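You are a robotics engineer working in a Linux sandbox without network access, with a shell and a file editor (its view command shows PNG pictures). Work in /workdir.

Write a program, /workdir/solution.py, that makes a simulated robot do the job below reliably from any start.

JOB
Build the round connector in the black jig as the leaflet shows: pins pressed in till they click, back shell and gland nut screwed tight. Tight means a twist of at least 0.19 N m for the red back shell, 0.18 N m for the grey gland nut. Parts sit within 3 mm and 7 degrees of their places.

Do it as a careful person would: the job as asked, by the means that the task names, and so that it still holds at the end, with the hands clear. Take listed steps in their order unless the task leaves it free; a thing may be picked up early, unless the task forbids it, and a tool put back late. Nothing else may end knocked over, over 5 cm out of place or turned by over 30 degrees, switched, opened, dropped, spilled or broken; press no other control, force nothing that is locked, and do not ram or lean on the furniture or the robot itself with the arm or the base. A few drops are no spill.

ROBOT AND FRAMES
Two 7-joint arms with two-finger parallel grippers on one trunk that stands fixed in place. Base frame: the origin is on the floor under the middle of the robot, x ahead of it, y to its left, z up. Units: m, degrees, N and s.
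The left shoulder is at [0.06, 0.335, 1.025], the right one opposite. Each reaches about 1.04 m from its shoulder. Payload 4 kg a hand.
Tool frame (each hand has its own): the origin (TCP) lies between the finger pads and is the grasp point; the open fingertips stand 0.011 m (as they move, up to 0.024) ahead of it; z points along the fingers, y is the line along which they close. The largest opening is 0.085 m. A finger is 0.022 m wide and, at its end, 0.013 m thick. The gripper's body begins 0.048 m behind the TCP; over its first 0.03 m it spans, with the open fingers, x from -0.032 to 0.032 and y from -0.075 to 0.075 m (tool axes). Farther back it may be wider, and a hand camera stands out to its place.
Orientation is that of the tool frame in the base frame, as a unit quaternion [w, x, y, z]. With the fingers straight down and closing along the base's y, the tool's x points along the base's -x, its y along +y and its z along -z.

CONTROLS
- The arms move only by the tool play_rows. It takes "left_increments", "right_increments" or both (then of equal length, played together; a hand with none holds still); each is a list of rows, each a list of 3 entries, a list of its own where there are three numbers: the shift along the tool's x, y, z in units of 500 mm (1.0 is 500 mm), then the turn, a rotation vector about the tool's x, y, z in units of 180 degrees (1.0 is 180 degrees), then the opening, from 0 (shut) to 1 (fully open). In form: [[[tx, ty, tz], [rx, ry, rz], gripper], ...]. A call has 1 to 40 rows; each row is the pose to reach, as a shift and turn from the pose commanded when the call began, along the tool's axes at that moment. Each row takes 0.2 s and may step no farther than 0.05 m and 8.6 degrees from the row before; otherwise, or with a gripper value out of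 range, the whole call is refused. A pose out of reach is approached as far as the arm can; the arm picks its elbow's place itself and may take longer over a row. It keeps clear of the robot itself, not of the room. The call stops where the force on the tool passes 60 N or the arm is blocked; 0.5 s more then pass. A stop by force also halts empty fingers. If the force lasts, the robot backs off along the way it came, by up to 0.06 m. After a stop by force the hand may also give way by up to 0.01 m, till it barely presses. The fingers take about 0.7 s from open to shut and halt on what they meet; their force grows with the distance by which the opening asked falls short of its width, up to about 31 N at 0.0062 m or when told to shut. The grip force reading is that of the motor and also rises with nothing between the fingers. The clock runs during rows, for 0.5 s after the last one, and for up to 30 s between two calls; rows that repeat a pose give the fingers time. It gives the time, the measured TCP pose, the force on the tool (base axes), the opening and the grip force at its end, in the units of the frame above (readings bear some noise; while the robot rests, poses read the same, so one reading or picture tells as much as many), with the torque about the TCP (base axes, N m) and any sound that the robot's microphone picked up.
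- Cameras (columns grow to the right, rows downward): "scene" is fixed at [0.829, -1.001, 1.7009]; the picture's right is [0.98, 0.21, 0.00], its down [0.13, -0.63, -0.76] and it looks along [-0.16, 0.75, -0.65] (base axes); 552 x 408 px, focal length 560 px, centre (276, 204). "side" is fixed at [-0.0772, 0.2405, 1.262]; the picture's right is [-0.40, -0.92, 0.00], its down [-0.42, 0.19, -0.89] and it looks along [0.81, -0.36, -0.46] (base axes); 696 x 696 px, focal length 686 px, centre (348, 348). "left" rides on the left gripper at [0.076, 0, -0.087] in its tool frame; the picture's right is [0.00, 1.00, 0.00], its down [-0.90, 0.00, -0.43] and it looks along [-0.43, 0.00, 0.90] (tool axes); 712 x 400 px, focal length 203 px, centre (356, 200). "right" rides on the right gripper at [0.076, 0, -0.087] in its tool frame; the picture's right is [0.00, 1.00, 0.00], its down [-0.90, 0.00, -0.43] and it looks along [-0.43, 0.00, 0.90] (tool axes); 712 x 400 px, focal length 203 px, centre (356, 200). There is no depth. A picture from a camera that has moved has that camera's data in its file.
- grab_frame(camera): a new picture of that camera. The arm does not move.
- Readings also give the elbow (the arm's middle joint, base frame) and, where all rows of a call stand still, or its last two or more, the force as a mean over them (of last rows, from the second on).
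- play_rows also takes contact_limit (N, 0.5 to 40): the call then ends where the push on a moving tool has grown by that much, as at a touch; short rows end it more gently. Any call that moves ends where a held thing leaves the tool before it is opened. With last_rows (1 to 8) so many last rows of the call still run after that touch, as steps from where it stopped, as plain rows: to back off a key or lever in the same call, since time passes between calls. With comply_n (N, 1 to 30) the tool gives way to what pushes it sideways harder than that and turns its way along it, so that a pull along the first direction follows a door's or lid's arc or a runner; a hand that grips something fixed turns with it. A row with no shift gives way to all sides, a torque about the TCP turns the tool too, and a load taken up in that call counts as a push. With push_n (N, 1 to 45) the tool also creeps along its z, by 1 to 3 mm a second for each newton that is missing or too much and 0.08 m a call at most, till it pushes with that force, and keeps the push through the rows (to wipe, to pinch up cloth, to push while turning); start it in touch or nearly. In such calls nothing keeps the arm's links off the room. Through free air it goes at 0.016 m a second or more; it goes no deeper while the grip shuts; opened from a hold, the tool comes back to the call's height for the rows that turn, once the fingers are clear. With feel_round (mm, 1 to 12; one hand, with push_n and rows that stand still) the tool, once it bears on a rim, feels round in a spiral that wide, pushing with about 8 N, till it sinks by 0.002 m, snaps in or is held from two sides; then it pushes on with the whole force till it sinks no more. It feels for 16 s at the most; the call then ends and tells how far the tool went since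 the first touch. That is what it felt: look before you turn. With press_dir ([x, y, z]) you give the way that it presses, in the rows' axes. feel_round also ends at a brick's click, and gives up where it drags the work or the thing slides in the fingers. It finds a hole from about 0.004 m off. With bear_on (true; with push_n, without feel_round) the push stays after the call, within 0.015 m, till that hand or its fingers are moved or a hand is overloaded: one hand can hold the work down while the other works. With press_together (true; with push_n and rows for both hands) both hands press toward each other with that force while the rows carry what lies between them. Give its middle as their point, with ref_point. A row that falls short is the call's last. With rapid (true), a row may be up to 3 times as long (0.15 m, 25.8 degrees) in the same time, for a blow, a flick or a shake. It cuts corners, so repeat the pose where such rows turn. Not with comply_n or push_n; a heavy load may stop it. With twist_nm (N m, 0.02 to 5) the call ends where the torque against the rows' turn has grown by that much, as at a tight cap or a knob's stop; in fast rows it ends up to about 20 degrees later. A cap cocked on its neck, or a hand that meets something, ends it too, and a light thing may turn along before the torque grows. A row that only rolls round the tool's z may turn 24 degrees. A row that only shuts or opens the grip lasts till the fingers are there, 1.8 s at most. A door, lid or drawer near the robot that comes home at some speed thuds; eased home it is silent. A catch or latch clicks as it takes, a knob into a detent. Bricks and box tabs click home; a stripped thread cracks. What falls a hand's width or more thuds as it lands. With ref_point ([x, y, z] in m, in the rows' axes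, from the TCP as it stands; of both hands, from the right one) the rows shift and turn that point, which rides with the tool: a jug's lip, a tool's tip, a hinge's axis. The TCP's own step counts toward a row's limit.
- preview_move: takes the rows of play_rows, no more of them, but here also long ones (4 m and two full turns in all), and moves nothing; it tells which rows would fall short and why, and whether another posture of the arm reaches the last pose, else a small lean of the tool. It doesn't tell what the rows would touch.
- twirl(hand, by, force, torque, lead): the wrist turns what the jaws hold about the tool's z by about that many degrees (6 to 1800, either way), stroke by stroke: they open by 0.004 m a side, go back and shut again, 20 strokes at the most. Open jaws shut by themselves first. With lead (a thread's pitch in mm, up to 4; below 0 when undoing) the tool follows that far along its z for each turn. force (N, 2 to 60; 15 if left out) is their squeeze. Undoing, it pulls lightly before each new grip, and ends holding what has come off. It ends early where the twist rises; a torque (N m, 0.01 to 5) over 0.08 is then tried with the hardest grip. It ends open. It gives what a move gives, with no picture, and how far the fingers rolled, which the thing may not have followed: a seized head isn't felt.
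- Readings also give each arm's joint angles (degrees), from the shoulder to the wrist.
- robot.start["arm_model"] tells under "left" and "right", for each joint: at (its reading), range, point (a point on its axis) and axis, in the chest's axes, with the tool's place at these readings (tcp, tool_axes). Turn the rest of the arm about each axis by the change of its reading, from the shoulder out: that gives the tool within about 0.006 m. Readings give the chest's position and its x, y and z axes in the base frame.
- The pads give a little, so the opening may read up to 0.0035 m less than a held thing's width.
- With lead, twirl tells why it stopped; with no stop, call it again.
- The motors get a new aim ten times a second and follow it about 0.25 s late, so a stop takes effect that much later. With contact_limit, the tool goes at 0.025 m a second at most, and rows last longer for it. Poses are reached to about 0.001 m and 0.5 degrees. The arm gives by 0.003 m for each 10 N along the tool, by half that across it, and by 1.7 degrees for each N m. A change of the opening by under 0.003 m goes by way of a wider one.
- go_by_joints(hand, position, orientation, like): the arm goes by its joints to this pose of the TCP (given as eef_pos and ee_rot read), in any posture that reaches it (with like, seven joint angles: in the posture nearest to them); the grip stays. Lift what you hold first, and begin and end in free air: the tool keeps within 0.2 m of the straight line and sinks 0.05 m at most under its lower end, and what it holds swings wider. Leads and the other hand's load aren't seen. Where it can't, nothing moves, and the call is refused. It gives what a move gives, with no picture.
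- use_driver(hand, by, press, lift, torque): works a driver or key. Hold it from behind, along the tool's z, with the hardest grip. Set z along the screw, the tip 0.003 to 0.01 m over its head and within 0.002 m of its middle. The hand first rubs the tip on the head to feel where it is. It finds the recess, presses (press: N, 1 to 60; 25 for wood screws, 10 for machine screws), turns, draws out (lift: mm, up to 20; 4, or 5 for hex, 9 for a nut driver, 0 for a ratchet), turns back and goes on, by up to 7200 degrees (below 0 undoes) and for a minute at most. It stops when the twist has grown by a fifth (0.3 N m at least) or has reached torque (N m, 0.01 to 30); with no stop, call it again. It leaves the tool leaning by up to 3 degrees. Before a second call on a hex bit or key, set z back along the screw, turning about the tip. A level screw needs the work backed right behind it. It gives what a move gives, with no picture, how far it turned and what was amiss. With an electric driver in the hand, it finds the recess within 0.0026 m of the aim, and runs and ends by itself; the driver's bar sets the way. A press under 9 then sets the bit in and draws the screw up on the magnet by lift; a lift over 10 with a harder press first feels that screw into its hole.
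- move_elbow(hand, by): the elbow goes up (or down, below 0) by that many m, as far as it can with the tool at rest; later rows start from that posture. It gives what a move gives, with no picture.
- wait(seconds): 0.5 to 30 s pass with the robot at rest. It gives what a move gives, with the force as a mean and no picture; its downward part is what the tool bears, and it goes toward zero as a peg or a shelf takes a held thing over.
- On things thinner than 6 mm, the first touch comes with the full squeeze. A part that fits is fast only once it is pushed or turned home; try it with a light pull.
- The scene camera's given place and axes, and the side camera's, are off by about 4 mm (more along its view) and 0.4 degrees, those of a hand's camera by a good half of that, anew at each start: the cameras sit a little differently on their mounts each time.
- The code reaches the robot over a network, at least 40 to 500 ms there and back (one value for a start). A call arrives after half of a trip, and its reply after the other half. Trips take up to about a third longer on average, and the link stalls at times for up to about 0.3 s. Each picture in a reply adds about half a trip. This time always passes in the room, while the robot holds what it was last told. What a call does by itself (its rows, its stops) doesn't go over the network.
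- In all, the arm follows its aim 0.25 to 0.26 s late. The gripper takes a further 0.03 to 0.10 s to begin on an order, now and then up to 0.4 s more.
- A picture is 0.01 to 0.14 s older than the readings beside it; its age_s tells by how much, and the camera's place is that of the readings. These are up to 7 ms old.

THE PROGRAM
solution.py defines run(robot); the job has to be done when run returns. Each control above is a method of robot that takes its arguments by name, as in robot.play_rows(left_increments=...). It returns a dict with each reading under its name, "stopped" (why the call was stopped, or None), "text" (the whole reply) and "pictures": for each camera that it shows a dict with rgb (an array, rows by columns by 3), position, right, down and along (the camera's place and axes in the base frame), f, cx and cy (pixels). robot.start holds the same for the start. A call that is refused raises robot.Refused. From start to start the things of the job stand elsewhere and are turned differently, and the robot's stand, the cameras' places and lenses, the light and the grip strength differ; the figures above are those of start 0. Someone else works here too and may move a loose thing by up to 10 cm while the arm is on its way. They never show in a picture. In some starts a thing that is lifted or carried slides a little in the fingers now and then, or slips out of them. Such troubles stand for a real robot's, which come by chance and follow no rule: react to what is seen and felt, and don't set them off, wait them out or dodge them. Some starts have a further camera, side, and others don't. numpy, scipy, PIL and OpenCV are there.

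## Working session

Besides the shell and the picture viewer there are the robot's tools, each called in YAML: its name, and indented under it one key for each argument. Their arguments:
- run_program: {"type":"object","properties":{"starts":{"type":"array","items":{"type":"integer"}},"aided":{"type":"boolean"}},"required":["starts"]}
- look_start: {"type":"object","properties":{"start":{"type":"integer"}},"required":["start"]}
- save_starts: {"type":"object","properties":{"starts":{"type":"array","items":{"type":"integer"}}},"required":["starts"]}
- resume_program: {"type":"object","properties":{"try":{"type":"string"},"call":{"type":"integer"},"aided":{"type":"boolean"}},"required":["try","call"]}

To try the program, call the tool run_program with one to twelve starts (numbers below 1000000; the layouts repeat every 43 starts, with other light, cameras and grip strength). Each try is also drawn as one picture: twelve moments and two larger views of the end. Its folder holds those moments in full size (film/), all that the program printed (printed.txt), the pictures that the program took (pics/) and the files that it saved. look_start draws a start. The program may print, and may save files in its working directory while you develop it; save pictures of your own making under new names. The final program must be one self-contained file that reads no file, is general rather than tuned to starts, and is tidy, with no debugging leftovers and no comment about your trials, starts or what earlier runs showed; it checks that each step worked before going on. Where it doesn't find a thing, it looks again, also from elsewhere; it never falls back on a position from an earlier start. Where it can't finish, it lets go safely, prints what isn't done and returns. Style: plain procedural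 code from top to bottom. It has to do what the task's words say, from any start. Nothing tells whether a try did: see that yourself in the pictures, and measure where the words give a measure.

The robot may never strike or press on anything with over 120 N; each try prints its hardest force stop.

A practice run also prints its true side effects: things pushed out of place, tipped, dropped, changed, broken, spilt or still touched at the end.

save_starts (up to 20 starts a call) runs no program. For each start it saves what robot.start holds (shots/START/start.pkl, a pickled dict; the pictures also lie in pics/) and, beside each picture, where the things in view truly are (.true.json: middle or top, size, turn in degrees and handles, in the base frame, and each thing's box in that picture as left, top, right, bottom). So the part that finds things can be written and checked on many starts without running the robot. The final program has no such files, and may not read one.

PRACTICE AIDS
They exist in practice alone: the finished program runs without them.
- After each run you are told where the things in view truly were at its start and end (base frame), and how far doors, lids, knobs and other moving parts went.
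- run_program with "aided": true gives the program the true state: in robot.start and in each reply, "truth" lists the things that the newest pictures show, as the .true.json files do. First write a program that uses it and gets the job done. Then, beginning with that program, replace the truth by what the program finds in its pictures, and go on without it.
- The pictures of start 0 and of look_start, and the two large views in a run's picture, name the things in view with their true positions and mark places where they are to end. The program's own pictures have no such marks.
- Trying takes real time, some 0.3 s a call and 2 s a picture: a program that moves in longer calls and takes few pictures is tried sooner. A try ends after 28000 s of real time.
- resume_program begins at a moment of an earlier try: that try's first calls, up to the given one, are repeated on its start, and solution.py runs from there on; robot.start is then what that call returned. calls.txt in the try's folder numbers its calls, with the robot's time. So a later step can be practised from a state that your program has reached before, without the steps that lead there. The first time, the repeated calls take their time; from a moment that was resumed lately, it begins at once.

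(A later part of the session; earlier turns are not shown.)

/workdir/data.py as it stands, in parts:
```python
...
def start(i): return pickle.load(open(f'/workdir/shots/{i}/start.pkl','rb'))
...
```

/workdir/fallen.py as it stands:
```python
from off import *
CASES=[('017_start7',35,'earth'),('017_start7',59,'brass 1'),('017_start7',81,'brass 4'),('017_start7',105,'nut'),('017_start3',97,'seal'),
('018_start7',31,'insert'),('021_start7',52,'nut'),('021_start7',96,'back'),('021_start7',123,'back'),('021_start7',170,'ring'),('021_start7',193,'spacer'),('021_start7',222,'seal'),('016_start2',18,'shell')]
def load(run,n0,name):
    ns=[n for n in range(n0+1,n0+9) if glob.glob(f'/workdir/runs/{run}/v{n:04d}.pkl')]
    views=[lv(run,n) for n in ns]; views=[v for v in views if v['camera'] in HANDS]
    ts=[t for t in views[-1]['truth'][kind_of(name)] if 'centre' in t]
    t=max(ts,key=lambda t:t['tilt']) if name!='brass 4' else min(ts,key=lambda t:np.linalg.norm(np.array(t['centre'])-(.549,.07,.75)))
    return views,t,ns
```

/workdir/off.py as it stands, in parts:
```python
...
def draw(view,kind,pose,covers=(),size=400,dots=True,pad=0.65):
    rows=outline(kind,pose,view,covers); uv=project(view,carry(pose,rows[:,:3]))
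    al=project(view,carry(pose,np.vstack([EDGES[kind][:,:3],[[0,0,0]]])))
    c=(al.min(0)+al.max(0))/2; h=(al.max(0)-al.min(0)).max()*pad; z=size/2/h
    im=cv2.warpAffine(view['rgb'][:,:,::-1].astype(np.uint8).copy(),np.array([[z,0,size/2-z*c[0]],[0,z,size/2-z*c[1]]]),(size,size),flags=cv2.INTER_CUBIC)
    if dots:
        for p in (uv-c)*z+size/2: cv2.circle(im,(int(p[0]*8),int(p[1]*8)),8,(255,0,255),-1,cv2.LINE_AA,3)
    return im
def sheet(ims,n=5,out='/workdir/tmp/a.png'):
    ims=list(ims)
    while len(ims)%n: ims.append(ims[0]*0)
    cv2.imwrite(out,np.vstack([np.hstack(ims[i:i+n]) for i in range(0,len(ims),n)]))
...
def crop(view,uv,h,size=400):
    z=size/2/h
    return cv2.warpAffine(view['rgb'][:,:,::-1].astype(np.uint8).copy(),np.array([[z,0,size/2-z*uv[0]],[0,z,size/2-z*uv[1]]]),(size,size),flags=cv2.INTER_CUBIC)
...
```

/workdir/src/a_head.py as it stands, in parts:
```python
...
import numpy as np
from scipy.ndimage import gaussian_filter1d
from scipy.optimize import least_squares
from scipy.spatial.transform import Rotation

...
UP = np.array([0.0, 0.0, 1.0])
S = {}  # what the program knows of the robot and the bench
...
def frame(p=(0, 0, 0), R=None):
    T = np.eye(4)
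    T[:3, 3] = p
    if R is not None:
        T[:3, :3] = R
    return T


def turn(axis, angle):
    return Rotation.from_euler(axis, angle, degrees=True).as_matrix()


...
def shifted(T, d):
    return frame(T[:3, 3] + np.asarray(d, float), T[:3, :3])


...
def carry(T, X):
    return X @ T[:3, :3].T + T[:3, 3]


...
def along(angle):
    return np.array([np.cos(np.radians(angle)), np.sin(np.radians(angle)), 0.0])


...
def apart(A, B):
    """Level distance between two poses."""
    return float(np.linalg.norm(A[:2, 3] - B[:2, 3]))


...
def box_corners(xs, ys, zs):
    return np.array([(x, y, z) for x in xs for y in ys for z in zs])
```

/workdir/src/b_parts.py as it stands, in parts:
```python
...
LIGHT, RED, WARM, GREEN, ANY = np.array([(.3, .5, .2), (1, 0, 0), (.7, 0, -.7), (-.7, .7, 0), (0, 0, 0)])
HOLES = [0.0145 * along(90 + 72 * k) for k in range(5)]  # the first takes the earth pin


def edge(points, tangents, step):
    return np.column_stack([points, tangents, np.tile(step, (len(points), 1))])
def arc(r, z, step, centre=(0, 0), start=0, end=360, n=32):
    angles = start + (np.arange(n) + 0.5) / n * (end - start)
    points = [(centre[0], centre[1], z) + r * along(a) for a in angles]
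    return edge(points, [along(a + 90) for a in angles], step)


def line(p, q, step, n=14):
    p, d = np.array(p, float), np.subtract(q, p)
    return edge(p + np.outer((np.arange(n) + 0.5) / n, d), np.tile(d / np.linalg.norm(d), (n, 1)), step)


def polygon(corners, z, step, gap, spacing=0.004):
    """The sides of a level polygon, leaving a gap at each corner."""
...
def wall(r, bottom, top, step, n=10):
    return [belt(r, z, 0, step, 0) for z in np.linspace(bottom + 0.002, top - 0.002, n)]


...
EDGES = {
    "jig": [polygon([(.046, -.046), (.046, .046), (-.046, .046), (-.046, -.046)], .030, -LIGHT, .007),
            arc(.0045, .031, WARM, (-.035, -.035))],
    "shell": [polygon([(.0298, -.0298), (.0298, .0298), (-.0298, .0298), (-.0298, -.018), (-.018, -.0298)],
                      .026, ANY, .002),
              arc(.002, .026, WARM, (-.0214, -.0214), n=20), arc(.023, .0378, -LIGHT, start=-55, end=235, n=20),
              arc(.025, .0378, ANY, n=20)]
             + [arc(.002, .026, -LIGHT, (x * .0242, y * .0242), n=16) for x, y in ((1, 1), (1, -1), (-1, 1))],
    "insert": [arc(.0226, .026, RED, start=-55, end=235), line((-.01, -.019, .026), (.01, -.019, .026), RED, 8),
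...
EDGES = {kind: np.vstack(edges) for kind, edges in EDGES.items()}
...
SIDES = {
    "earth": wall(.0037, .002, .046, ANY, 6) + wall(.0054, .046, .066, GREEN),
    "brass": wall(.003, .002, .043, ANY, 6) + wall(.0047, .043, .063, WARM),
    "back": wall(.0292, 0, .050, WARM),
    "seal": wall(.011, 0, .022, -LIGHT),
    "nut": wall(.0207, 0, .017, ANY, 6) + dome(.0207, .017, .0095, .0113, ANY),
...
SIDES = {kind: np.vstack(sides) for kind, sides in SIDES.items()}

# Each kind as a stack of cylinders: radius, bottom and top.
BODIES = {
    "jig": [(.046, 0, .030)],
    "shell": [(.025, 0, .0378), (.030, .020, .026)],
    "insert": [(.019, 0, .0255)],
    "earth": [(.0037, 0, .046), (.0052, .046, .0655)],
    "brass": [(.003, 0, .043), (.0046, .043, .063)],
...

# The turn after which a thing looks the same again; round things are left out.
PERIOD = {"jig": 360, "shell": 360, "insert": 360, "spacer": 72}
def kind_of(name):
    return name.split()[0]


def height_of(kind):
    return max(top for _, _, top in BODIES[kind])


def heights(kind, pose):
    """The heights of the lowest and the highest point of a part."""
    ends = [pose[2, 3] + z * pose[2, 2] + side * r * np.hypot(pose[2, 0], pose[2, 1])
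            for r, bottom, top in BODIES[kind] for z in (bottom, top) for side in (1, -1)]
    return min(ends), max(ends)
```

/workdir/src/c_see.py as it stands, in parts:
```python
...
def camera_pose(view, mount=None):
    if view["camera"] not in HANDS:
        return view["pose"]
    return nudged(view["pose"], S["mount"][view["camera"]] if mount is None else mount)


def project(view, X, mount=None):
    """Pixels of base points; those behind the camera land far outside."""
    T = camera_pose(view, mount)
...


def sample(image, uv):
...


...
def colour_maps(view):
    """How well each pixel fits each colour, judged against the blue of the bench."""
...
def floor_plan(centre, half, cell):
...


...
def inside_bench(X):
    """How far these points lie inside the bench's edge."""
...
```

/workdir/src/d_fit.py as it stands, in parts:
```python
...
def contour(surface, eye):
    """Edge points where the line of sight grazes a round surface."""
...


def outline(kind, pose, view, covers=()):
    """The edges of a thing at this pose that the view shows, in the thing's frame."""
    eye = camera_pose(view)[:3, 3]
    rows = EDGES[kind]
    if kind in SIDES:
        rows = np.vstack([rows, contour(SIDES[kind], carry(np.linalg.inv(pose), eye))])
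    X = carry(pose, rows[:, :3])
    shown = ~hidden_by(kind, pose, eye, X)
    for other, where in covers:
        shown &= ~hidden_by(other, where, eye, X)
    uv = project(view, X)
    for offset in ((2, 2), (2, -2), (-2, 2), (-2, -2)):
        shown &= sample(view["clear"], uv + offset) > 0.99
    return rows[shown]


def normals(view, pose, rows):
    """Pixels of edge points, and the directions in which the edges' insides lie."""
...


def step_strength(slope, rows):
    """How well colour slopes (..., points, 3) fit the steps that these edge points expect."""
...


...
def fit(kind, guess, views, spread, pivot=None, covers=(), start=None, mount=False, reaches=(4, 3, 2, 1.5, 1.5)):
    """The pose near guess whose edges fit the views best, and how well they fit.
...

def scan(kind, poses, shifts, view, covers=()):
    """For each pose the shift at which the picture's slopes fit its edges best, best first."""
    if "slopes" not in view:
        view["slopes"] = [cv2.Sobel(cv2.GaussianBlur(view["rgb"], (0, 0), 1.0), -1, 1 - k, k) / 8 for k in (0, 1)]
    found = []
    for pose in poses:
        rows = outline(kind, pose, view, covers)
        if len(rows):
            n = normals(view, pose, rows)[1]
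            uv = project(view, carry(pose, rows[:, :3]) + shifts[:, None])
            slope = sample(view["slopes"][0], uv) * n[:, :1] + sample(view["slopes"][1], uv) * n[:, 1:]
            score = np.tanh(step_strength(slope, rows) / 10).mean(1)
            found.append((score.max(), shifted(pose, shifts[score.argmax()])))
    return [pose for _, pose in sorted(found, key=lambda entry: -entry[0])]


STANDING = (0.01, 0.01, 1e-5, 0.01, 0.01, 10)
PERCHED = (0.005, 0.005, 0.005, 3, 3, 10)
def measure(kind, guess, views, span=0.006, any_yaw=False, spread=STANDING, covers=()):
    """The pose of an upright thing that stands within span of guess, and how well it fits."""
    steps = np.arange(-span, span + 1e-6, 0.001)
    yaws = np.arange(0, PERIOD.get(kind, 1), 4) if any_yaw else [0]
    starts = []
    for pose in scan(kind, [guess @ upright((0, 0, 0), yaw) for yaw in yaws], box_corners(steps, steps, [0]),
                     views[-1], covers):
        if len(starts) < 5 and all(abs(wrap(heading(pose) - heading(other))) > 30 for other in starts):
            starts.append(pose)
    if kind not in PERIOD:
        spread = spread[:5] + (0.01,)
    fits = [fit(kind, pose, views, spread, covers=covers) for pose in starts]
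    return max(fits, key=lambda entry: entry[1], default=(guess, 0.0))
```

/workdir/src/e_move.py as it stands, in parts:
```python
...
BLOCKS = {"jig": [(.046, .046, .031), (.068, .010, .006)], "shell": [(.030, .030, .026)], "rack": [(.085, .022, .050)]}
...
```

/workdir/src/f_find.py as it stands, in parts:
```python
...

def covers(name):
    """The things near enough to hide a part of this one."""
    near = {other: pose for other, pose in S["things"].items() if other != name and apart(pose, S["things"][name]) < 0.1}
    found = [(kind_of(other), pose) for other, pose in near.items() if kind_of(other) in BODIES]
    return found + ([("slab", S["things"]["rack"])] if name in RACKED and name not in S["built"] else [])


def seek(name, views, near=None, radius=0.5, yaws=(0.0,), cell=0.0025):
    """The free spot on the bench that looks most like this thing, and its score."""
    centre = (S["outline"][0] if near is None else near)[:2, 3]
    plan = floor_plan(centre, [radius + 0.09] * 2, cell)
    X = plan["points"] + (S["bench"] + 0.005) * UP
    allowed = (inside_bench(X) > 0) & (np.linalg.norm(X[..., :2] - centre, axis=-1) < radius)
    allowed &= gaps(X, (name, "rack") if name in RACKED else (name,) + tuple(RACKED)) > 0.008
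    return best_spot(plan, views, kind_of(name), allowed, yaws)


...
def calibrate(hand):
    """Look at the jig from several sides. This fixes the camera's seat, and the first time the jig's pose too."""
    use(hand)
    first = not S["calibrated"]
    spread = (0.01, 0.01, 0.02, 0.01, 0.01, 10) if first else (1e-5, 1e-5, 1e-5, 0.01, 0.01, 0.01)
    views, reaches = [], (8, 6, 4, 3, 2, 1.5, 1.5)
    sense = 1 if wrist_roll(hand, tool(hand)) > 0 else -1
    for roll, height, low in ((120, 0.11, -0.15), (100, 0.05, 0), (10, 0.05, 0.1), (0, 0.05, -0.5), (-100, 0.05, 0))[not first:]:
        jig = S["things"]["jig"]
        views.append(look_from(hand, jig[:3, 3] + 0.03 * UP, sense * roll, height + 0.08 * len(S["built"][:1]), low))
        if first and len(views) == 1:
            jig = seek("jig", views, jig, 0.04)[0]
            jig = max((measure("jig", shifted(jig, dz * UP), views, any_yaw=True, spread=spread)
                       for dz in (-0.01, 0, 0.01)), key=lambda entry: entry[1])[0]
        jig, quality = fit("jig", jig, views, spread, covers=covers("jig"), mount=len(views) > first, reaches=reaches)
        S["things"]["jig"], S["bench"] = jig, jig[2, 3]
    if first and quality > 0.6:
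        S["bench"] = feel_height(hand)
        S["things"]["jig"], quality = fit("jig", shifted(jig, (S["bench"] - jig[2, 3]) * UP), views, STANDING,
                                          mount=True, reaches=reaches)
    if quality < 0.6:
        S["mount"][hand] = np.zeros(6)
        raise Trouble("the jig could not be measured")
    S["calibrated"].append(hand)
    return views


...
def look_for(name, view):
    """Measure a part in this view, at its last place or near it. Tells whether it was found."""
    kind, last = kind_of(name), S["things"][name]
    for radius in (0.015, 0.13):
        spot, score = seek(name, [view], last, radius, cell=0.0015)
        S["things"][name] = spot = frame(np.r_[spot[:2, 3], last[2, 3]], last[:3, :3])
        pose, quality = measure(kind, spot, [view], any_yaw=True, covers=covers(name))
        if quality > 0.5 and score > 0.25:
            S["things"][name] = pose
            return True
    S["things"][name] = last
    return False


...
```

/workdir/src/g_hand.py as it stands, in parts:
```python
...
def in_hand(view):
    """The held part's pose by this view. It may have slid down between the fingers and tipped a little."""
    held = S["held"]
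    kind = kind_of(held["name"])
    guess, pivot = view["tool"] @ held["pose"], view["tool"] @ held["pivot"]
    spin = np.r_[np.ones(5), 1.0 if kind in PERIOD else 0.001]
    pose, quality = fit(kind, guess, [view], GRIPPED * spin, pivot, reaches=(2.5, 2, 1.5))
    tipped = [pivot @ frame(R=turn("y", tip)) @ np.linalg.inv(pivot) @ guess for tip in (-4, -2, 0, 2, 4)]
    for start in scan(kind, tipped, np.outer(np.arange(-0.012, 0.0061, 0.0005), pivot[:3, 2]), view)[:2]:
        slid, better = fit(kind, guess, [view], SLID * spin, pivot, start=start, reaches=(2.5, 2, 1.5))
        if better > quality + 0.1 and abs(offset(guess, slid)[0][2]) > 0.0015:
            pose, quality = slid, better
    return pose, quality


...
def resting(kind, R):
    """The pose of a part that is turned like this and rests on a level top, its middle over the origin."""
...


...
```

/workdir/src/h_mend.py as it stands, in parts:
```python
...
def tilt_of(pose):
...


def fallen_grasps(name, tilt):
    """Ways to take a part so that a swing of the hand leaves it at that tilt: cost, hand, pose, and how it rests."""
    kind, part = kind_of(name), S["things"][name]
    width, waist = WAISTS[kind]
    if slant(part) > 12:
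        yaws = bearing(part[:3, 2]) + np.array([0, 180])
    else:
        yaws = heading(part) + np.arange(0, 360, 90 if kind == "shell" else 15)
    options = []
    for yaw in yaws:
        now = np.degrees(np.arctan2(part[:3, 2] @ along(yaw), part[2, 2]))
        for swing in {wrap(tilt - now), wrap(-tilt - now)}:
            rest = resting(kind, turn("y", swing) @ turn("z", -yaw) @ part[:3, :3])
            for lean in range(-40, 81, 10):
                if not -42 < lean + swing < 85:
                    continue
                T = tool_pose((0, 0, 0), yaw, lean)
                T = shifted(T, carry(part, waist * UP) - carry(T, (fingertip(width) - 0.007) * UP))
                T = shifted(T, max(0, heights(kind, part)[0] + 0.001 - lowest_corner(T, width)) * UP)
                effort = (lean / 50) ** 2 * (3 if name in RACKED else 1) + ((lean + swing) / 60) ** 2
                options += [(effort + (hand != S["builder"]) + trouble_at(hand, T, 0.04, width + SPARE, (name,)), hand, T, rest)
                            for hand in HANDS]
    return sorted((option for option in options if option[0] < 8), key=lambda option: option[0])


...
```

View /workdir/tmp/a.png

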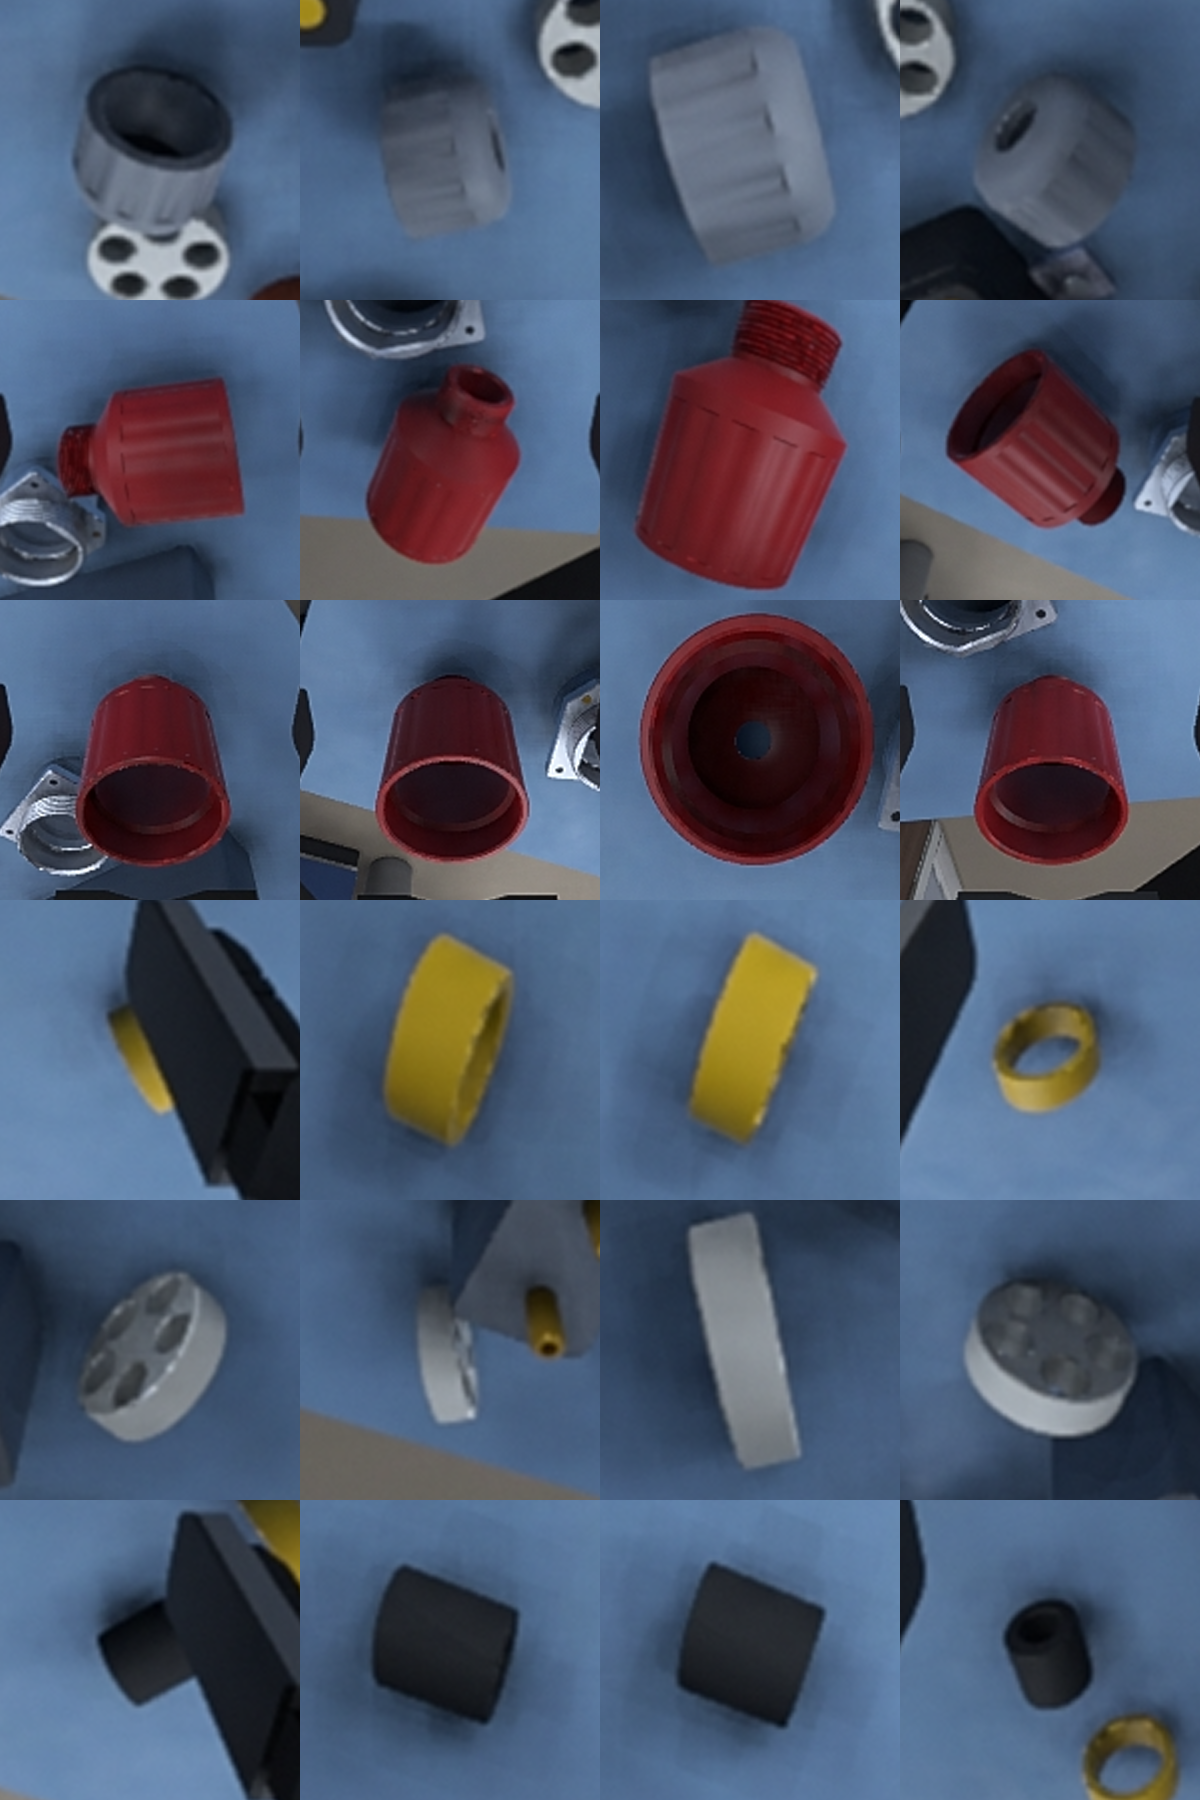

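```bash
cd /workdir; python - <<'E'
import re
p='src/b_parts.py'; s=open(p).read()
s=s.replace('''    "shell": [polygon([(.0298, -.0298), (.0298, .0298), (-.0298, .0298), (-.0298, -.018), (-.018, -.0298)],
                      .026, ANY, .002),
              arc(.002, .026, WARM, (-.0214, -.0214), n=20), arc(.023, .0378, -LIGHT, start=-55, end=235, n=20),
              arc(.025, .0378, ANY, n=20)]
             + [arc(.002, .026, -LIGHT, (x * .0242, y * .0242), n=16) for x, y in ((1, 1), (1, -1), (-1, 1))],''','''    "shell": [polygon(FLANGE, .026, ANY, .002), arc(.002, .026, WARM, (-.0214, -.0214), n=20),
              arc(.023, .0378, -LIGHT, start=-55, end=235, n=20), arc(.025, .0378, ANY, n=20)]
             + [arc(.002, .026, -LIGHT, bolt, n=16) for bolt in BOLTS],''')
s=s.replace('''# the first takes the earth pin
''','''# the first takes the earth pin
FLANGE = [(.0298, -.0298), (.0298, .0298), (-.0298, .0298), (-.0298, -.018), (-.018, -.0298)]
BOLTS = [(.0242, .0242), (.0242, -.0242), (-.0242, .0242)]
''')
s=s.replace('''# Each kind as a stack of cylinders''','''# What a fallen part may show besides: the edges of its underside, and more of its sides.
UNDERSIDES = {
    "shell": [polygon(FLANGE, .020, ANY, .002), arc(.025, 0, ANY, n=20), arc(.023, 0, -LIGHT, n=20)]
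             + [arc(.002, .020, -LIGHT, bolt, n=16) for bolt in BOLTS],
    "insert": [arc(.0226, 0, RED, start=-55, end=235), line((-.01, -.019, 0), (.01, -.019, 0), RED, 8),
               arc(.004, .0005, -RED, HOLES[0], n=14)] + [arc(.0033, .0005, -RED, hole, n=14) for hole in HOLES[1:]],
    "spacer": [arc(.0225, 0, LIGHT)] + [arc(.0062, 0, -LIGHT, hole, n=16) for hole in HOLES],
    "back": [arc(.0292, 0, WARM), arc(.026, 0, -RED)],
    "seal": [arc(.0062, 0, -LIGHT, n=20)],
    "ring": [arc(.0112, 0, -WARM)],
    "nut": [arc(.016, 0, -LIGHT)],
}
FLANKS = {
    "shell": wall(.025, 0, .020, ANY, 5) + wall(.025, .026, .038, ANY, 3),
    "insert": wall(.0225, 0, .026, RED),
    "spacer": wall(.0225, 0, .012, WARM, 5),
    "back": wall(.015, .064, .076, WARM, 4),
    "ring": wall(.0149, 0, .0115, WARM, 5),
}

# Each kind as a stack of cylinders''')
s=s.replace('''# The turn after which''','''for kind in set(EDGES) - {"jig"}:
    EDGES["fallen " + kind] = np.vstack([EDGES[kind]] + UNDERSIDES.get(kind, []))
    SIDES["fallen " + kind] = np.vstack([SIDES.get(kind, np.empty((0, 9)))] + FLANKS.get(kind, []))
    BODIES["fallen " + kind] = BODIES[kind]

# The turn after which''')
open(p,'w').write(s)

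p='src/d_fit.py'; s=open(p).read()
s=s.replace('''    rows = EDGES[kind]
    if kind in SIDES:
        rows = np.vstack([rows, contour(SIDES[kind], carry(np.linalg.inv(pose), eye))])
''','''    rows, seen_from = EDGES[kind].copy(), carry(np.linalg.inv(pose), eye)
    rows[rows[:, 2] > seen_from[2], 3:6] *= -1
    if kind in SIDES:
        rows = np.vstack([rows, contour(SIDES[kind], seen_from)])
''')
a=s.index('def scan('); b=s.index('STANDING =')
s=s[:a]+'''def slopes(view, blur):
    """The picture's slopes along its rows and its columns."""
    if ("slopes", blur) not in view:
        soft = cv2.GaussianBlur(view["rgb"], (0, 0), blur)
        view["slopes", blur] = [cv2.Sobel(soft, -1, 1 - k, k) * blur / 8 for k in (0, 1)]
    return view["slopes", blur]


def scan(kind, poses, shifts, views, covers=(), blur=1.0):
    """For each pose the shift at which the pictures' slopes fit its edges best, best first."""
    found = []
    for pose in poses:
        score, count = np.zeros(len(shifts)), 0
        for view in views:
            rows = outline(kind, pose, view, covers)
            if len(rows):
                n = normals(view, pose, rows)[1]
                uv = project(view, carry(pose, rows[:, :3]) + shifts[:, None])
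                slope = sum(sample(image, uv) * n[:, k, None] for k, image in enumerate(slopes(view, blur)))
                score, count = score + np.tanh(step_strength(slope, rows) / 10).sum(1), count + len(rows)
        if count:
            found.append((score.max() / count, shifted(pose, shifts[score.argmax()])))
    return [pose for _, pose in sorted(found, key=lambda entry: -entry[0])]


'''+s[b:]
s=s.replace("views[-1], covers):","views[-1:], covers):")
open(p,'w').write(s)
p='src/g_hand.py'; s=open(p).read()
s=s.replace("pivot[:3, 2]), view)[:2]","pivot[:3, 2]), [view])[:2]")
open(p,'w').write(s)
E
cat > t.py <<'E'
from fallen import *
ims=[]
for c in [CASES[-1],CASES[5],CASES[0],CASES[2]]:
    views,t,ns=load(*c); print(c,len(views))
    for v in (views*2)[:4]: ims.append(crop(v,project(v,np.array(t['centre'])),55,300))
sheet(ims,4)
E
python t.py
```

```text
('016_start2', 18, 'shell') 4
('018_start7', 31, 'insert') 4
('017_start7', 35, 'earth') 4
('017_start7', 81, 'brass 4') 4
```

View /workdir/tmp/a.png

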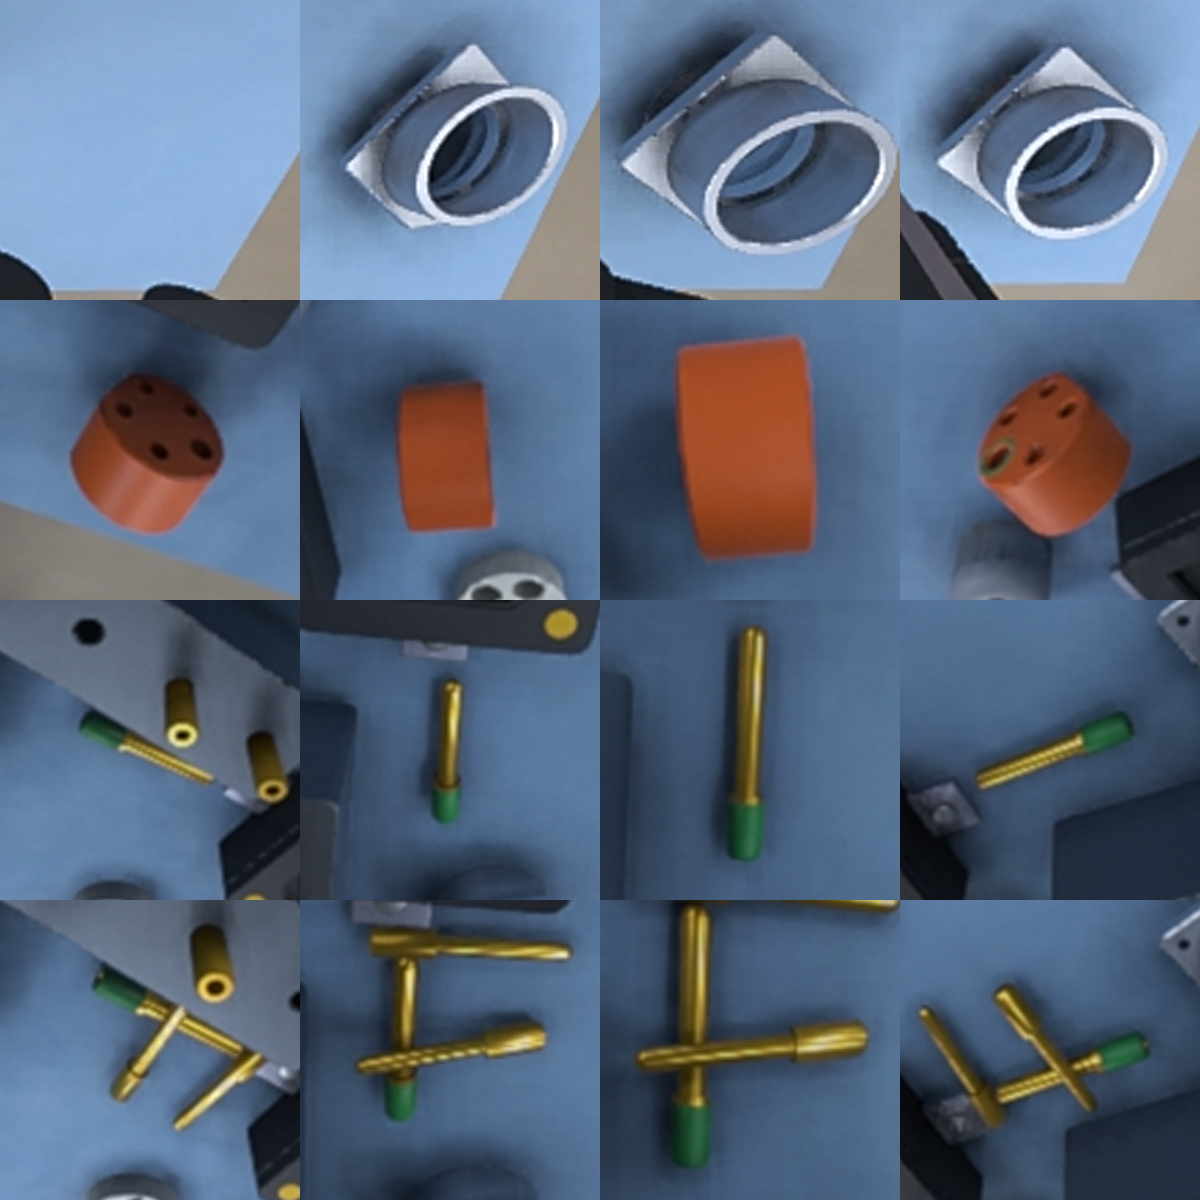

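```bash
cd /workdir; python - <<'E'
p='src/b_parts.py'; s=open(p).read()
s=s.replace('''arc(.025, 0, ANY, n=20), arc(.023, 0, -LIGHT, n=20)]
             + [arc(.002, .020, -LIGHT, bolt, n=16) for bolt in BOLTS],''','''arc(.025, 0, LIGHT), arc(.022, 0, -LIGHT)],''')
s=s.replace('''BOLTS = [(.0242, .0242), (.0242, -.0242), (-.0242, .0242)]
''','')
s=s.replace("[arc(.002, .026, -LIGHT, bolt, n=16) for bolt in BOLTS]","[arc(.002, .026, -LIGHT, (x * .0242, y * .0242), n=16) for x, y in ((1, 1), (1, -1), (-1, 1))]")
open(p,'w').write(s)
p='src/h_mend.py'; s=open(p).read()
s=s.replace('''def fallen_grasps(''','''COLOURS = {"shell": ["grey"], "insert": ["orange"], "earth": ["green", "yellow"], "brass": ["yellow"], "spacer": ["paper"],
           "back": ["red"], "seal": ["black"], "ring": ["yellow"], "nut": ["grey"]}
DULL = {"grey", "paper", "black"}  # colours that any thing may show


def hull_points(name, pose):
    """Points that enclose a thing, with a little to spare."""
    points = [box_corners((-a, a), (-b, b), (0, h)) for a, b, h in np.reshape(BLOCKS.get(name, []), (-1, 3)) + 0.003]
    points += [[(r + 0.004) * along(a) + z * UP for a in range(0, 360, 30) for z in (bottom, top + 0.002)]
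               for r, bottom, top in BODIES.get(kind_of(name), ())]
    if name == "leaflet":
        points += [box_corners((-0.22, 0.22), [y], [z]) for y, z in ((-0.105, 0), (0.06, 0.275), (0.16, 0))]
    return carry(pose, np.vstack(points))


def evidence(name, views, X):
    """How well the views agree that this part's colour is at these points, where nothing else accounts for it."""
    colours = set(COLOURS[kind_of(name)])
    total, weights = 0.0, 0.7
    for view in views:
        free = view["clear"].copy()
        for thing, pose in S["things"].items():
            if thing != name and (colours & (DULL | set(COLOURS.get(kind_of(thing), ()))) or thing == "leaflet"):
                uv = np.clip(project(view, hull_points(thing, pose)), -5000, 5000).astype(np.int32)
                cv2.fillConvexPoly(free, cv2.convexHull(uv), 0.0)
        uv, eye = project(view, X), camera_pose(view)[:3, 3]
        behind = eye + (X - eye) * (eye[2] - S["bench"]) / np.maximum(eye[2] - X[..., 2:], 1e-3)
        weight = sample(free, uv) * ((inside_bench(behind) > 0.005) | (not colours & DULL))
        value = sample(np.max([colour_maps(view)[colour] for colour in colours], axis=0), uv)
        total, weights = total + weight * (3 * value - 2), weights + weight
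    return np.maximum(total / weights, 0).astype(np.float32)


def sightings(name, views, near, radius):
    """The places round near where the views show something that may be this part's middle, likeliest first."""
    kind, cell = kind_of(name), 0.0025
    size = max(height_of(kind), 2 * BODIES[kind][0][0])
    plan = floor_plan(near, (radius, radius), cell)["points"]
    X = np.array([plan + (S["bench"] + z) * UP for z in np.arange(0.003, 0.16, 0.004)])
    found = np.array([evidence(name, views, level) * (inside_bench(level) > 0) for level in X])
    spread = size / 3 / np.array([0.004, cell, cell])
    score, places = gaussian_filter(found, spread, mode="constant"), []
    for _ in range(3):
        if score.max() < 0.002:
            break
        place = X[np.unravel_index(score.argmax(), score.shape)]
        for _ in range(3):
            weight = found * (np.linalg.norm(X - place, axis=-1) < 0.7 * size)
            place = np.tensordot(weight, X, 3) / (weight.sum() + 1e-9)
        places.append(place)
        score[:, np.linalg.norm(plan[..., :2] - place[:2], axis=-1) < size] = 0
    return places


def measure_fallen(name, views, middle):
    """The pose of a part that lies anyhow about this point, and how well it fits."""
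    kind, model = kind_of(name), "fallen " + kind_of(name)
    centre = frame(-height_of(kind) / 2 * UP)
    hiding = covers(name, frame(middle))
    steps = np.arange(-0.012, 0.0121, 0.003)
    poses = [frame(middle, turn("z", yaw) @ turn("y", tilt)) @ centre for tilt in range(0, 181, 15)
             for yaw in range(0, 360, 10 if 60 < tilt < 120 else 20)]
    poses = [shifted(pose, max(0, S["bench"] + 0.003 - heights(kind, pose)[0]) * UP) for pose in poses]
    starts = []
    for pose in scan(model, poses, box_corners(steps, steps, steps[2:-2]), views, hiding, blur=2.0):
        if len(starts) < 5 and all(pose[:3, 2] @ start[:3, 2] < 0.9 for start in starts):
            starts.append(pose)

    def refine(pose):
        spread = (0.01, 0.01, 0.01, 15, 15, 10 if kind in PERIOD else 0.01)
        return fit(model, pose, views, spread, pose @ np.linalg.inv(centre), hiding, reaches=(6, 4, 3, 2, 1.5, 1.5))

    rough = max(map(refine, starts), key=lambda entry: entry[1], default=(poses[0], 0))[0] @ np.linalg.inv(centre)
    steps, fits = np.arange(-0.008, 0.0081, 0.001), []
    for flip in (0, 180):
        poses = [rough @ frame(R=turn("y", flip) @ turn("z", spin)) @ centre for spin in range(0, PERIOD.get(kind, 1), 5)]
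        fits += map(refine, scan(model, poses, np.outer(steps, rough[:3, 2]), views, hiding)[:3])
    return max(fits, key=lambda entry: entry[1], default=(rough, 0.0))


def fallen_grasps(''',1)
open(p,'w').write(s)
p='src/f_find.py'; s=open(p).read()
a=s.index('def covers('); b=s.index('def seek(')
s=s[:a]+'''def covers(name, place):
    """The things near enough to hide a part of this one at that place."""
    return [("slab" if other == "rack" else kind_of(other), pose) for other, pose in S["things"].items()
            if other != name and (kind_of(other) in BODIES and apart(pose, place) < 0.1 or other == "rack" and in_rack(place))]


def in_rack(place):
    return (np.abs(carry(np.linalg.inv(S["things"]["rack"]), place[:3, 3])[:2]) < (0.085, 0.016)).all()


'''+s[b:]
s=s.replace('covers=covers("jig")','covers=covers("jig", jig)').replace('covers=covers(name))','covers=covers(name, spot))')
open(p,'w').write(s)
p='src/a_head.py'; s=open(p).read()
s=s.replace("import gaussian_filter1d","import gaussian_filter, gaussian_filter1d").replace("from scipy.optimize import least_squares\n","")
open(p,'w').write(s)
E
sed -i "s/('016_start2',18,'shell')/('016_start2',20,'shell')/" fallen.py
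cat > t.py <<'E'
from fallen import *
ims=[]
for c in CASES[int(sys.argv[1])::2]:
    views,t,ns=load(*c); name=c[2]; kind=kind_of(name); t0=time.time()
    pl=sightings(name,views,np.array(t['centre'])+(0.01,-0.02,0),0.08); t1=time.time()
    if not pl: print(c,'none'); continue
    pose,q=measure_fallen(name,views,pl[0])
    print(c,len(pl),(pl[0]-t['centre'])*1000,'err',(carry(pose,height_of(kind)/2*UP)-t['centre'])*1000,'tilt %.1f/%d q %.2f'%(tilt_of(pose),t['tilt'],q),'%.1fs %.1fs'%(t1-t0,time.time()-t1),flush=True)
E
python t.py 0 > tmp/o0 2>&1 & python t.py 1 > tmp/o1 2>&1; wait; cat tmp/o0 tmp/o1
```

```text
('017_start7', 35, 'earth') 3 [ 58.51 -55.44  72.79] err [ 44.86 -47.81  62.55] tilt 88.7/88 q 0.19 1.7s 5.5s
('017_start7', 81, 'brass 4') 3 [ 17.94 -11.67  69.63] err [ 23.52 -12.14  62.62] tilt 16.3/99 q 0.30 1.7s 8.4s
('017_start3', 97, 'seal') 3 [ 1.22  1.38 -0.39] err [-2.    1.58 -2.57] tilt 173.5/180 q 0.60 2.9s 12.2s
('021_start7', 52, 'nut') 3 [ 0.95 -2.06 10.55] err [ 0.27  0.12 -0.09] tilt 90.7/90 q 0.60 2.8s 13.8s
('021_start7', 123, 'back') 3 [ 0.62  0.04 10.72] err [ 0.26 -0.42 -3.16] tilt 179.5/180 q 0.50 0.8s 18.0s
('021_start7', 193, 'spacer') 3 [21.99 -9.06 53.2 ] err [ 24.86 -24.44  46.41] tilt 8.5/90 q 0.08 3.1s 16.9s
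('016_start2', 20, 'shell') 3 [-26.09  17.21  12.55] err [-10.18   9.73   4.29] tilt 16.1/180 q 0.28 2.6s 18.8s
('017_start7', 59, 'brass 1') 3 [ 6.7  -3.42 92.7 ] err [ 3.44 17.67 21.88] tilt 159.9/87 q 0.39 1.4s 7.0s
('017_start7', 105, 'nut') 3 [-1.16 -2.29  5.18] err [-0.08 -0.24  0.45] tilt 0.8/0 q 0.68 1.9s 13.4s
('018_start7', 31, 'insert') 3 [-0.05  2.15 -0.11] err [ 3.18  3.84 -1.6 ] tilt 130.7/90 q 0.37 0.6s 22.2s
('021_start7', 96, 'back') 3 [-2.55  5.32  1.89] err [ 0.71 -0.6   0.75] tilt 90.8/91 q 0.53 0.8s 18.9s
('021_start7', 170, 'ring') 3 [ 0.45 -0.18  1.6 ] err [ 0.25 -0.42  0.8 ] tilt 89.9/90 q 0.45 1.9s 14.1s
('021_start7', 222, 'seal') 3 [0.33 0.76 0.76] err [0.64 0.02 0.51] tilt 90.9/90 q 0.75 2.8s 14.2s
```

```bash
cd /workdir; python - <<'E'
p='src/h_mend.py'; s=open(p).read()
s=s.replace("total, weights = 0.0, 0.7","total, weights = -1.0, 0.01")
open(p,'w').write(s)
E
cat > t.py <<'E'
from fallen import *
ims=[]
for i,c in list(enumerate(CASES))[int(sys.argv[1])::2]:
    if len(sys.argv)>2 and str(i) not in sys.argv[2:]: continue
    views,t,ns=load(*c); name=c[2]; kind=kind_of(name); t0=time.time()
    pl=sightings(name,views,np.array(t['centre'])+(0.01,-0.02,0),0.08); t1=time.time()
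    if not pl: print(c,'none'); continue
    pose,q=measure_fallen(name,views,pl[0])
    print(i,c,len(pl),(pl[0]-t['centre'])*1000,'err',(carry(pose,height_of(kind)/2*UP)-t['centre'])*1000,'tilt %.1f/%d q %.2f'%(tilt_of(pose),t['tilt'],q),'%.1fs %.1fs'%(t1-t0,time.time()-t1),flush=True)
    sheet([draw(v,'fallen '+kind,pose,covers(name,pose),300,pad=0.8) for v in views],4,f'tmp/f{i}.png')
E
python t.py 0 > tmp/o0 2>&1 & python t.py 1 > tmp/o1 2>&1; wait; cat tmp/o0 tmp/o1
```

```text
0 ('017_start7', 35, 'earth') 1 [-2.27  2.83  1.34] err [-5.41  5.01 21.71] tilt 134.3/88 q 0.49 1.9s 16.1s
2 ('017_start7', 81, 'brass 4') 2 [ 13.24 -13.24  -0.42] err [ 1.17 -0.39  1.75] tilt 103.9/99 q 0.55 1.7s 13.8s
4 ('017_start3', 97, 'seal') 3 [ 0.37  1.94 -0.95] err [-2.    1.58 -2.57] tilt 173.5/180 q 0.60 2.5s 11.4s
6 ('021_start7', 52, 'nut') 3 [ 0.15 -2.98 12.14] err [ 0.27  0.12 -0.09] tilt 90.7/90 q 0.60 2.7s 13.1s
8 ('021_start7', 123, 'back') 3 [0.49 0.05 8.88] err [ 0.26 -0.45 -3.16] tilt 179.4/180 q 0.50 0.6s 12.6s
10 ('021_start7', 193, 'spacer') 3 [-1.39  1.09 16.82] err [-9.7   3.58  9.49] tilt 35.9/90 q 0.13 1.8s 16.7s
12 ('016_start2', 20, 'shell') 3 [-20.27  15.31   4.47] err [-3.87 -1.58  1.45] tilt 10.2/180 q 0.31 2.3s 15.9s
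1 ('017_start7', 59, 'brass 1') 1 [ 0.42 12.22  2.22] err [15.05 22.23 17.04] tilt 137.4/87 q 0.46 1.7s 14.6s
3 ('017_start7', 105, 'nut') 3 [-1.66 -2.68  4.94] err [-0.09 -0.22  0.46] tilt 0.9/0 q 0.68 2.3s 14.2s
5 ('018_start7', 31, 'insert') 3 [-0.04  2.34 -0.14] err [ 3.14  3.86 -1.61] tilt 130.7/90 q 0.37 0.7s 18.4s
7 ('021_start7', 96, 'back') 3 [-2.53  5.43  1.45] err [ 0.71 -0.6   0.74] tilt 90.8/91 q 0.53 0.6s 13.4s
9 ('021_start7', 170, 'ring') 3 [ 0.45 -0.    1.42] err [ 0.25 -0.42  0.8 ] tilt 90.1/90 q 0.45 1.1s 10.5s
11 ('021_start7', 222, 'seal') 3 [0.17 0.73 0.69] err [0.54 0.15 0.72] tilt 91.0/90 q 0.69 2.5s 9.8s
```

```bash
cd /workdir; python -c "
import cv2,numpy as np
ims=[cv2.imread(f'tmp/f{i}.png') for i in (0,5,10,12)]
cv2.imwrite('tmp/a.png',np.vstack(ims))"
```

```text
(no output)
```

View /workdir/tmp/a.png

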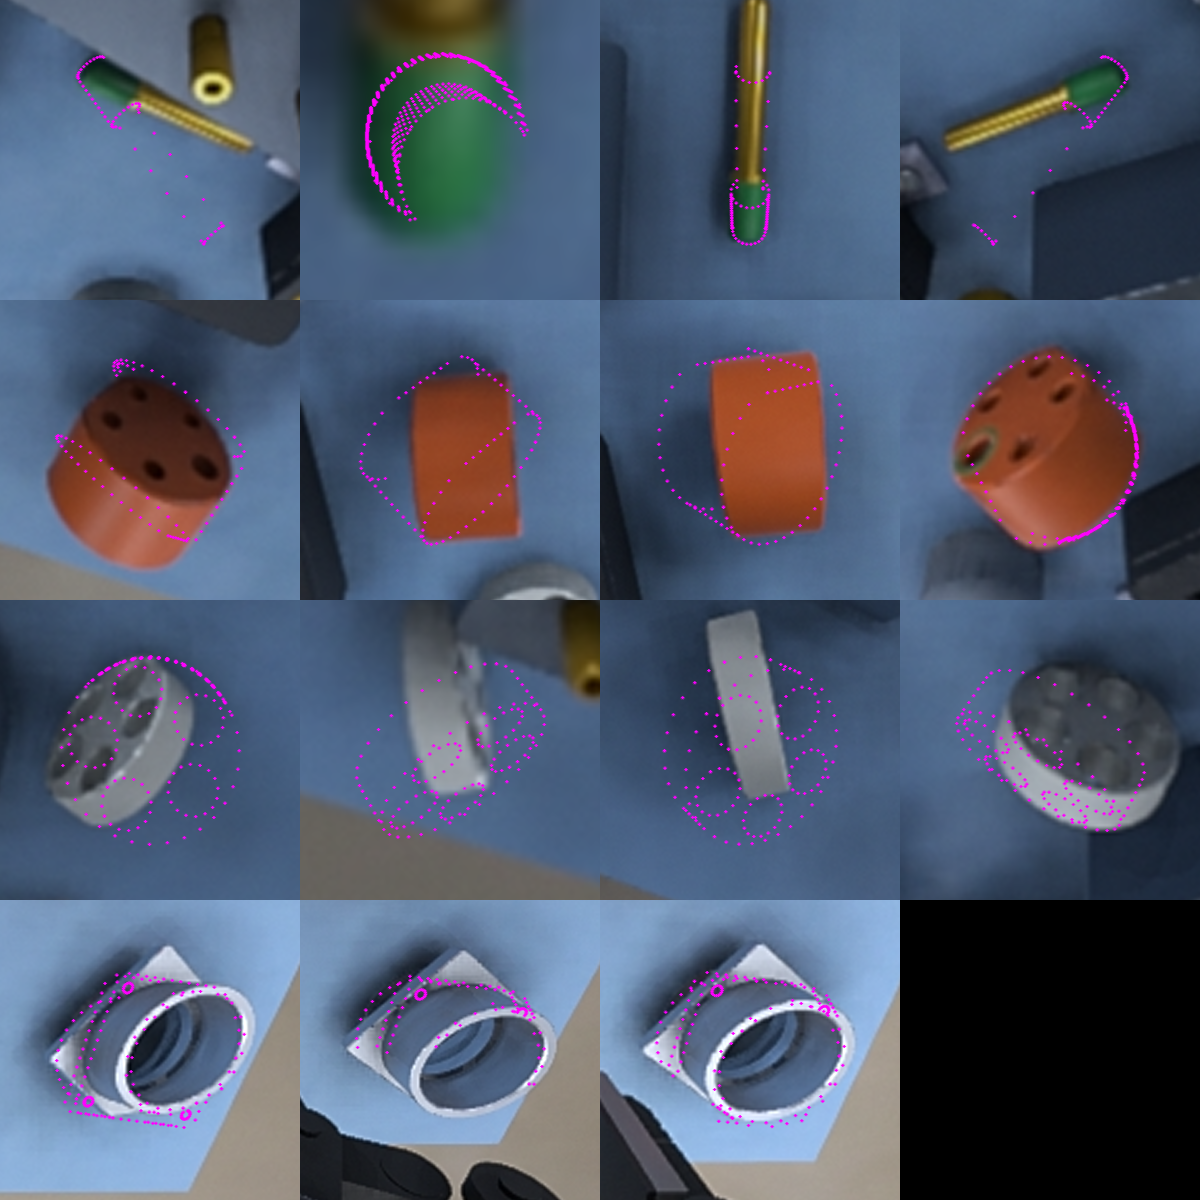

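```bash
cd /workdir; python - <<'E'
p='src/d_fit.py'; s=open(p).read()
s=s.replace('''        shown &= sample(view["clear"], uv + offset) > 0.99
    return rows[shown]''','''        shown &= sample(view["clear"], uv + offset) > 0.99
    spacing = 2.5 if kind.startswith("fallen") else 0.01
    return rows[shown][np.unique(np.round(uv[shown] / spacing) @ (1e6, 1), return_index=True)[1]]''')
s=s.replace('''        score, count = np.zeros(len(shifts)), 0
''','''        score = np.zeros(len(shifts))
''').replace('''                score, count = score + np.tanh(step_strength(slope, rows) / 10).sum(1), count + len(rows)
        if count:
            found.append((score.max() / count, shifted(pose, shifts[score.argmax()])))''','''                score += np.tanh(step_strength(slope, rows) / 10).mean(1)
        if score.any():
            found.append((score.max(), shifted(pose, shifts[score.argmax()])))''')
open(p,'w').write(s)
p='src/h_mend.py'; s=open(p).read()
a=s.index('def measure_fallen('); b=s.index('def fallen_grasps(')
s=s[:a]+'''def measure_fallen(name, views, middle):
    """The pose of a part that lies anyhow about this point, on the bench or on something, and how well it fits."""
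    kind, model = kind_of(name), "fallen " + kind_of(name)
    centre, hiding = frame(height_of(kind) / 2 * UP), covers(name, frame(middle))

    def refine(pose):
        spread = (0.01, 0.01, 0.01, 15, 15, 10 if kind in PERIOD else 0.01)
        return fit(model, pose, views, spread, pose @ centre, hiding, reaches=(6, 4, 3, 2, 1.5, 1.5))

    def best_of(tilts, step, level, span, rises):
        poses = [resting(kind, turn("z", yaw) @ turn("y", tilt)) for tilt in tilts for yaw in range(0, 360, step)]
        poses = [shifted(pose, (*middle[:2], max(S["bench"], level - (pose @ centre)[2, 3]))) for pose in poses]
        steps, starts = np.arange(-span, span + 1e-6, 0.003), []
        for pose in scan(model, poses, box_corners(steps, steps, rises), views, hiding, blur=2.0):
            if len(starts) < 4 and all(pose[:3, 2] @ start[:3, 2] < 0.9 for start in starts):
                starts.append(pose)
        return list(map(refine, starts))

    fits = best_of((0, 75, 90, 105, 180), 6, 0, 0.027, [0])
    fits += best_of(range(0, 181, 15), 15, middle[2] - 0.012, 0.009, (0, 0.004, 0.008, 0.012))
    rough = max(fits, key=lambda entry: entry[1], default=(frame(middle), 0))[0] @ centre
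    for flip in (0, 180):
        poses = [rough @ frame(R=turn("y", flip) @ turn("z", spin)) @ np.linalg.inv(centre)
                 for spin in range(0, PERIOD.get(kind, 1), 5)]
        fits += map(refine, scan(model, poses, np.outer(np.arange(-0.008, 0.0081, 0.001), rough[:3, 2]), views, hiding)[:3])
    return max(fits, key=lambda entry: entry[1], default=(rough, 0.0))


'''+s[b:]
open(p,'w').write(s)
E
python t.py 0 > tmp/o0 2>&1 & python t.py 1 > tmp/o1 2>&1; wait; cat tmp/o0 tmp/o1
```

```text
0 ('017_start7', 35, 'earth') 1 [-2.27  2.83  1.34] err [-0.74 -0.57  2.52] tilt 92.1/88 q 0.38 1.3s 13.2s
2 ('017_start7', 81, 'brass 4') 2 [ 13.24 -13.24  -0.42] err [0.26 0.19 1.33] tilt 102.4/99 q 0.61 1.2s 16.2s
4 ('017_start3', 97, 'seal') 3 [ 0.37  1.94 -0.95] err [-1.04  1.27 -3.1 ] tilt 0.9/180 q 0.47 2.6s 15.1s
6 ('021_start7', 52, 'nut') 3 [ 0.15 -2.98 12.14] err [ 0.18 -0.02 -0.12] tilt 90.2/90 q 0.60 2.9s 23.6s
8 ('021_start7', 123, 'back') 3 [0.49 0.05 8.88] err [ 0.25 -0.36 -3.22] tilt 179.6/180 q 0.50 0.8s 26.8s
10 ('021_start7', 193, 'spacer') 3 [-1.39  1.09 16.82] err [0.28 0.49 0.43] tilt 89.4/90 q 0.43 3.0s 29.9s
12 ('016_start2', 20, 'shell') 3 [-20.27  15.31   4.47] err [ 0.09 -0.66  0.37] tilt 176.6/180 q 0.44 1.7s 17.2s
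1 ('017_start7', 59, 'brass 1') 1 [ 0.42 12.22  2.22] err [-0.41 -0.59  0.13] tilt 86.1/87 q 0.60 1.4s 13.7s
3 ('017_start7', 105, 'nut') 3 [-1.66 -2.68  4.94] err [-0.05 -0.3   0.47] tilt 0.5/0 q 0.68 2.3s 17.7s
5 ('018_start7', 31, 'insert') 3 [-0.04  2.34 -0.14] err [-0.85  1.07  0.69] tilt 90.0/90 q 0.44 0.7s 29.9s
7 ('021_start7', 96, 'back') 3 [-2.53  5.43  1.45] err [ 0.71 -0.59  0.73] tilt 90.9/91 q 0.54 0.8s 27.6s
9 ('021_start7', 170, 'ring') 3 [ 0.45 -0.    1.42] err [ 0.25 -0.36  0.77] tilt 90.1/90 q 0.49 1.8s 18.5s
11 ('021_start7', 222, 'seal') 3 [0.17 0.73 0.69] err [0.67 0.08 0.44] tilt 91.0/90 q 0.74 3.0s 18.7s
```

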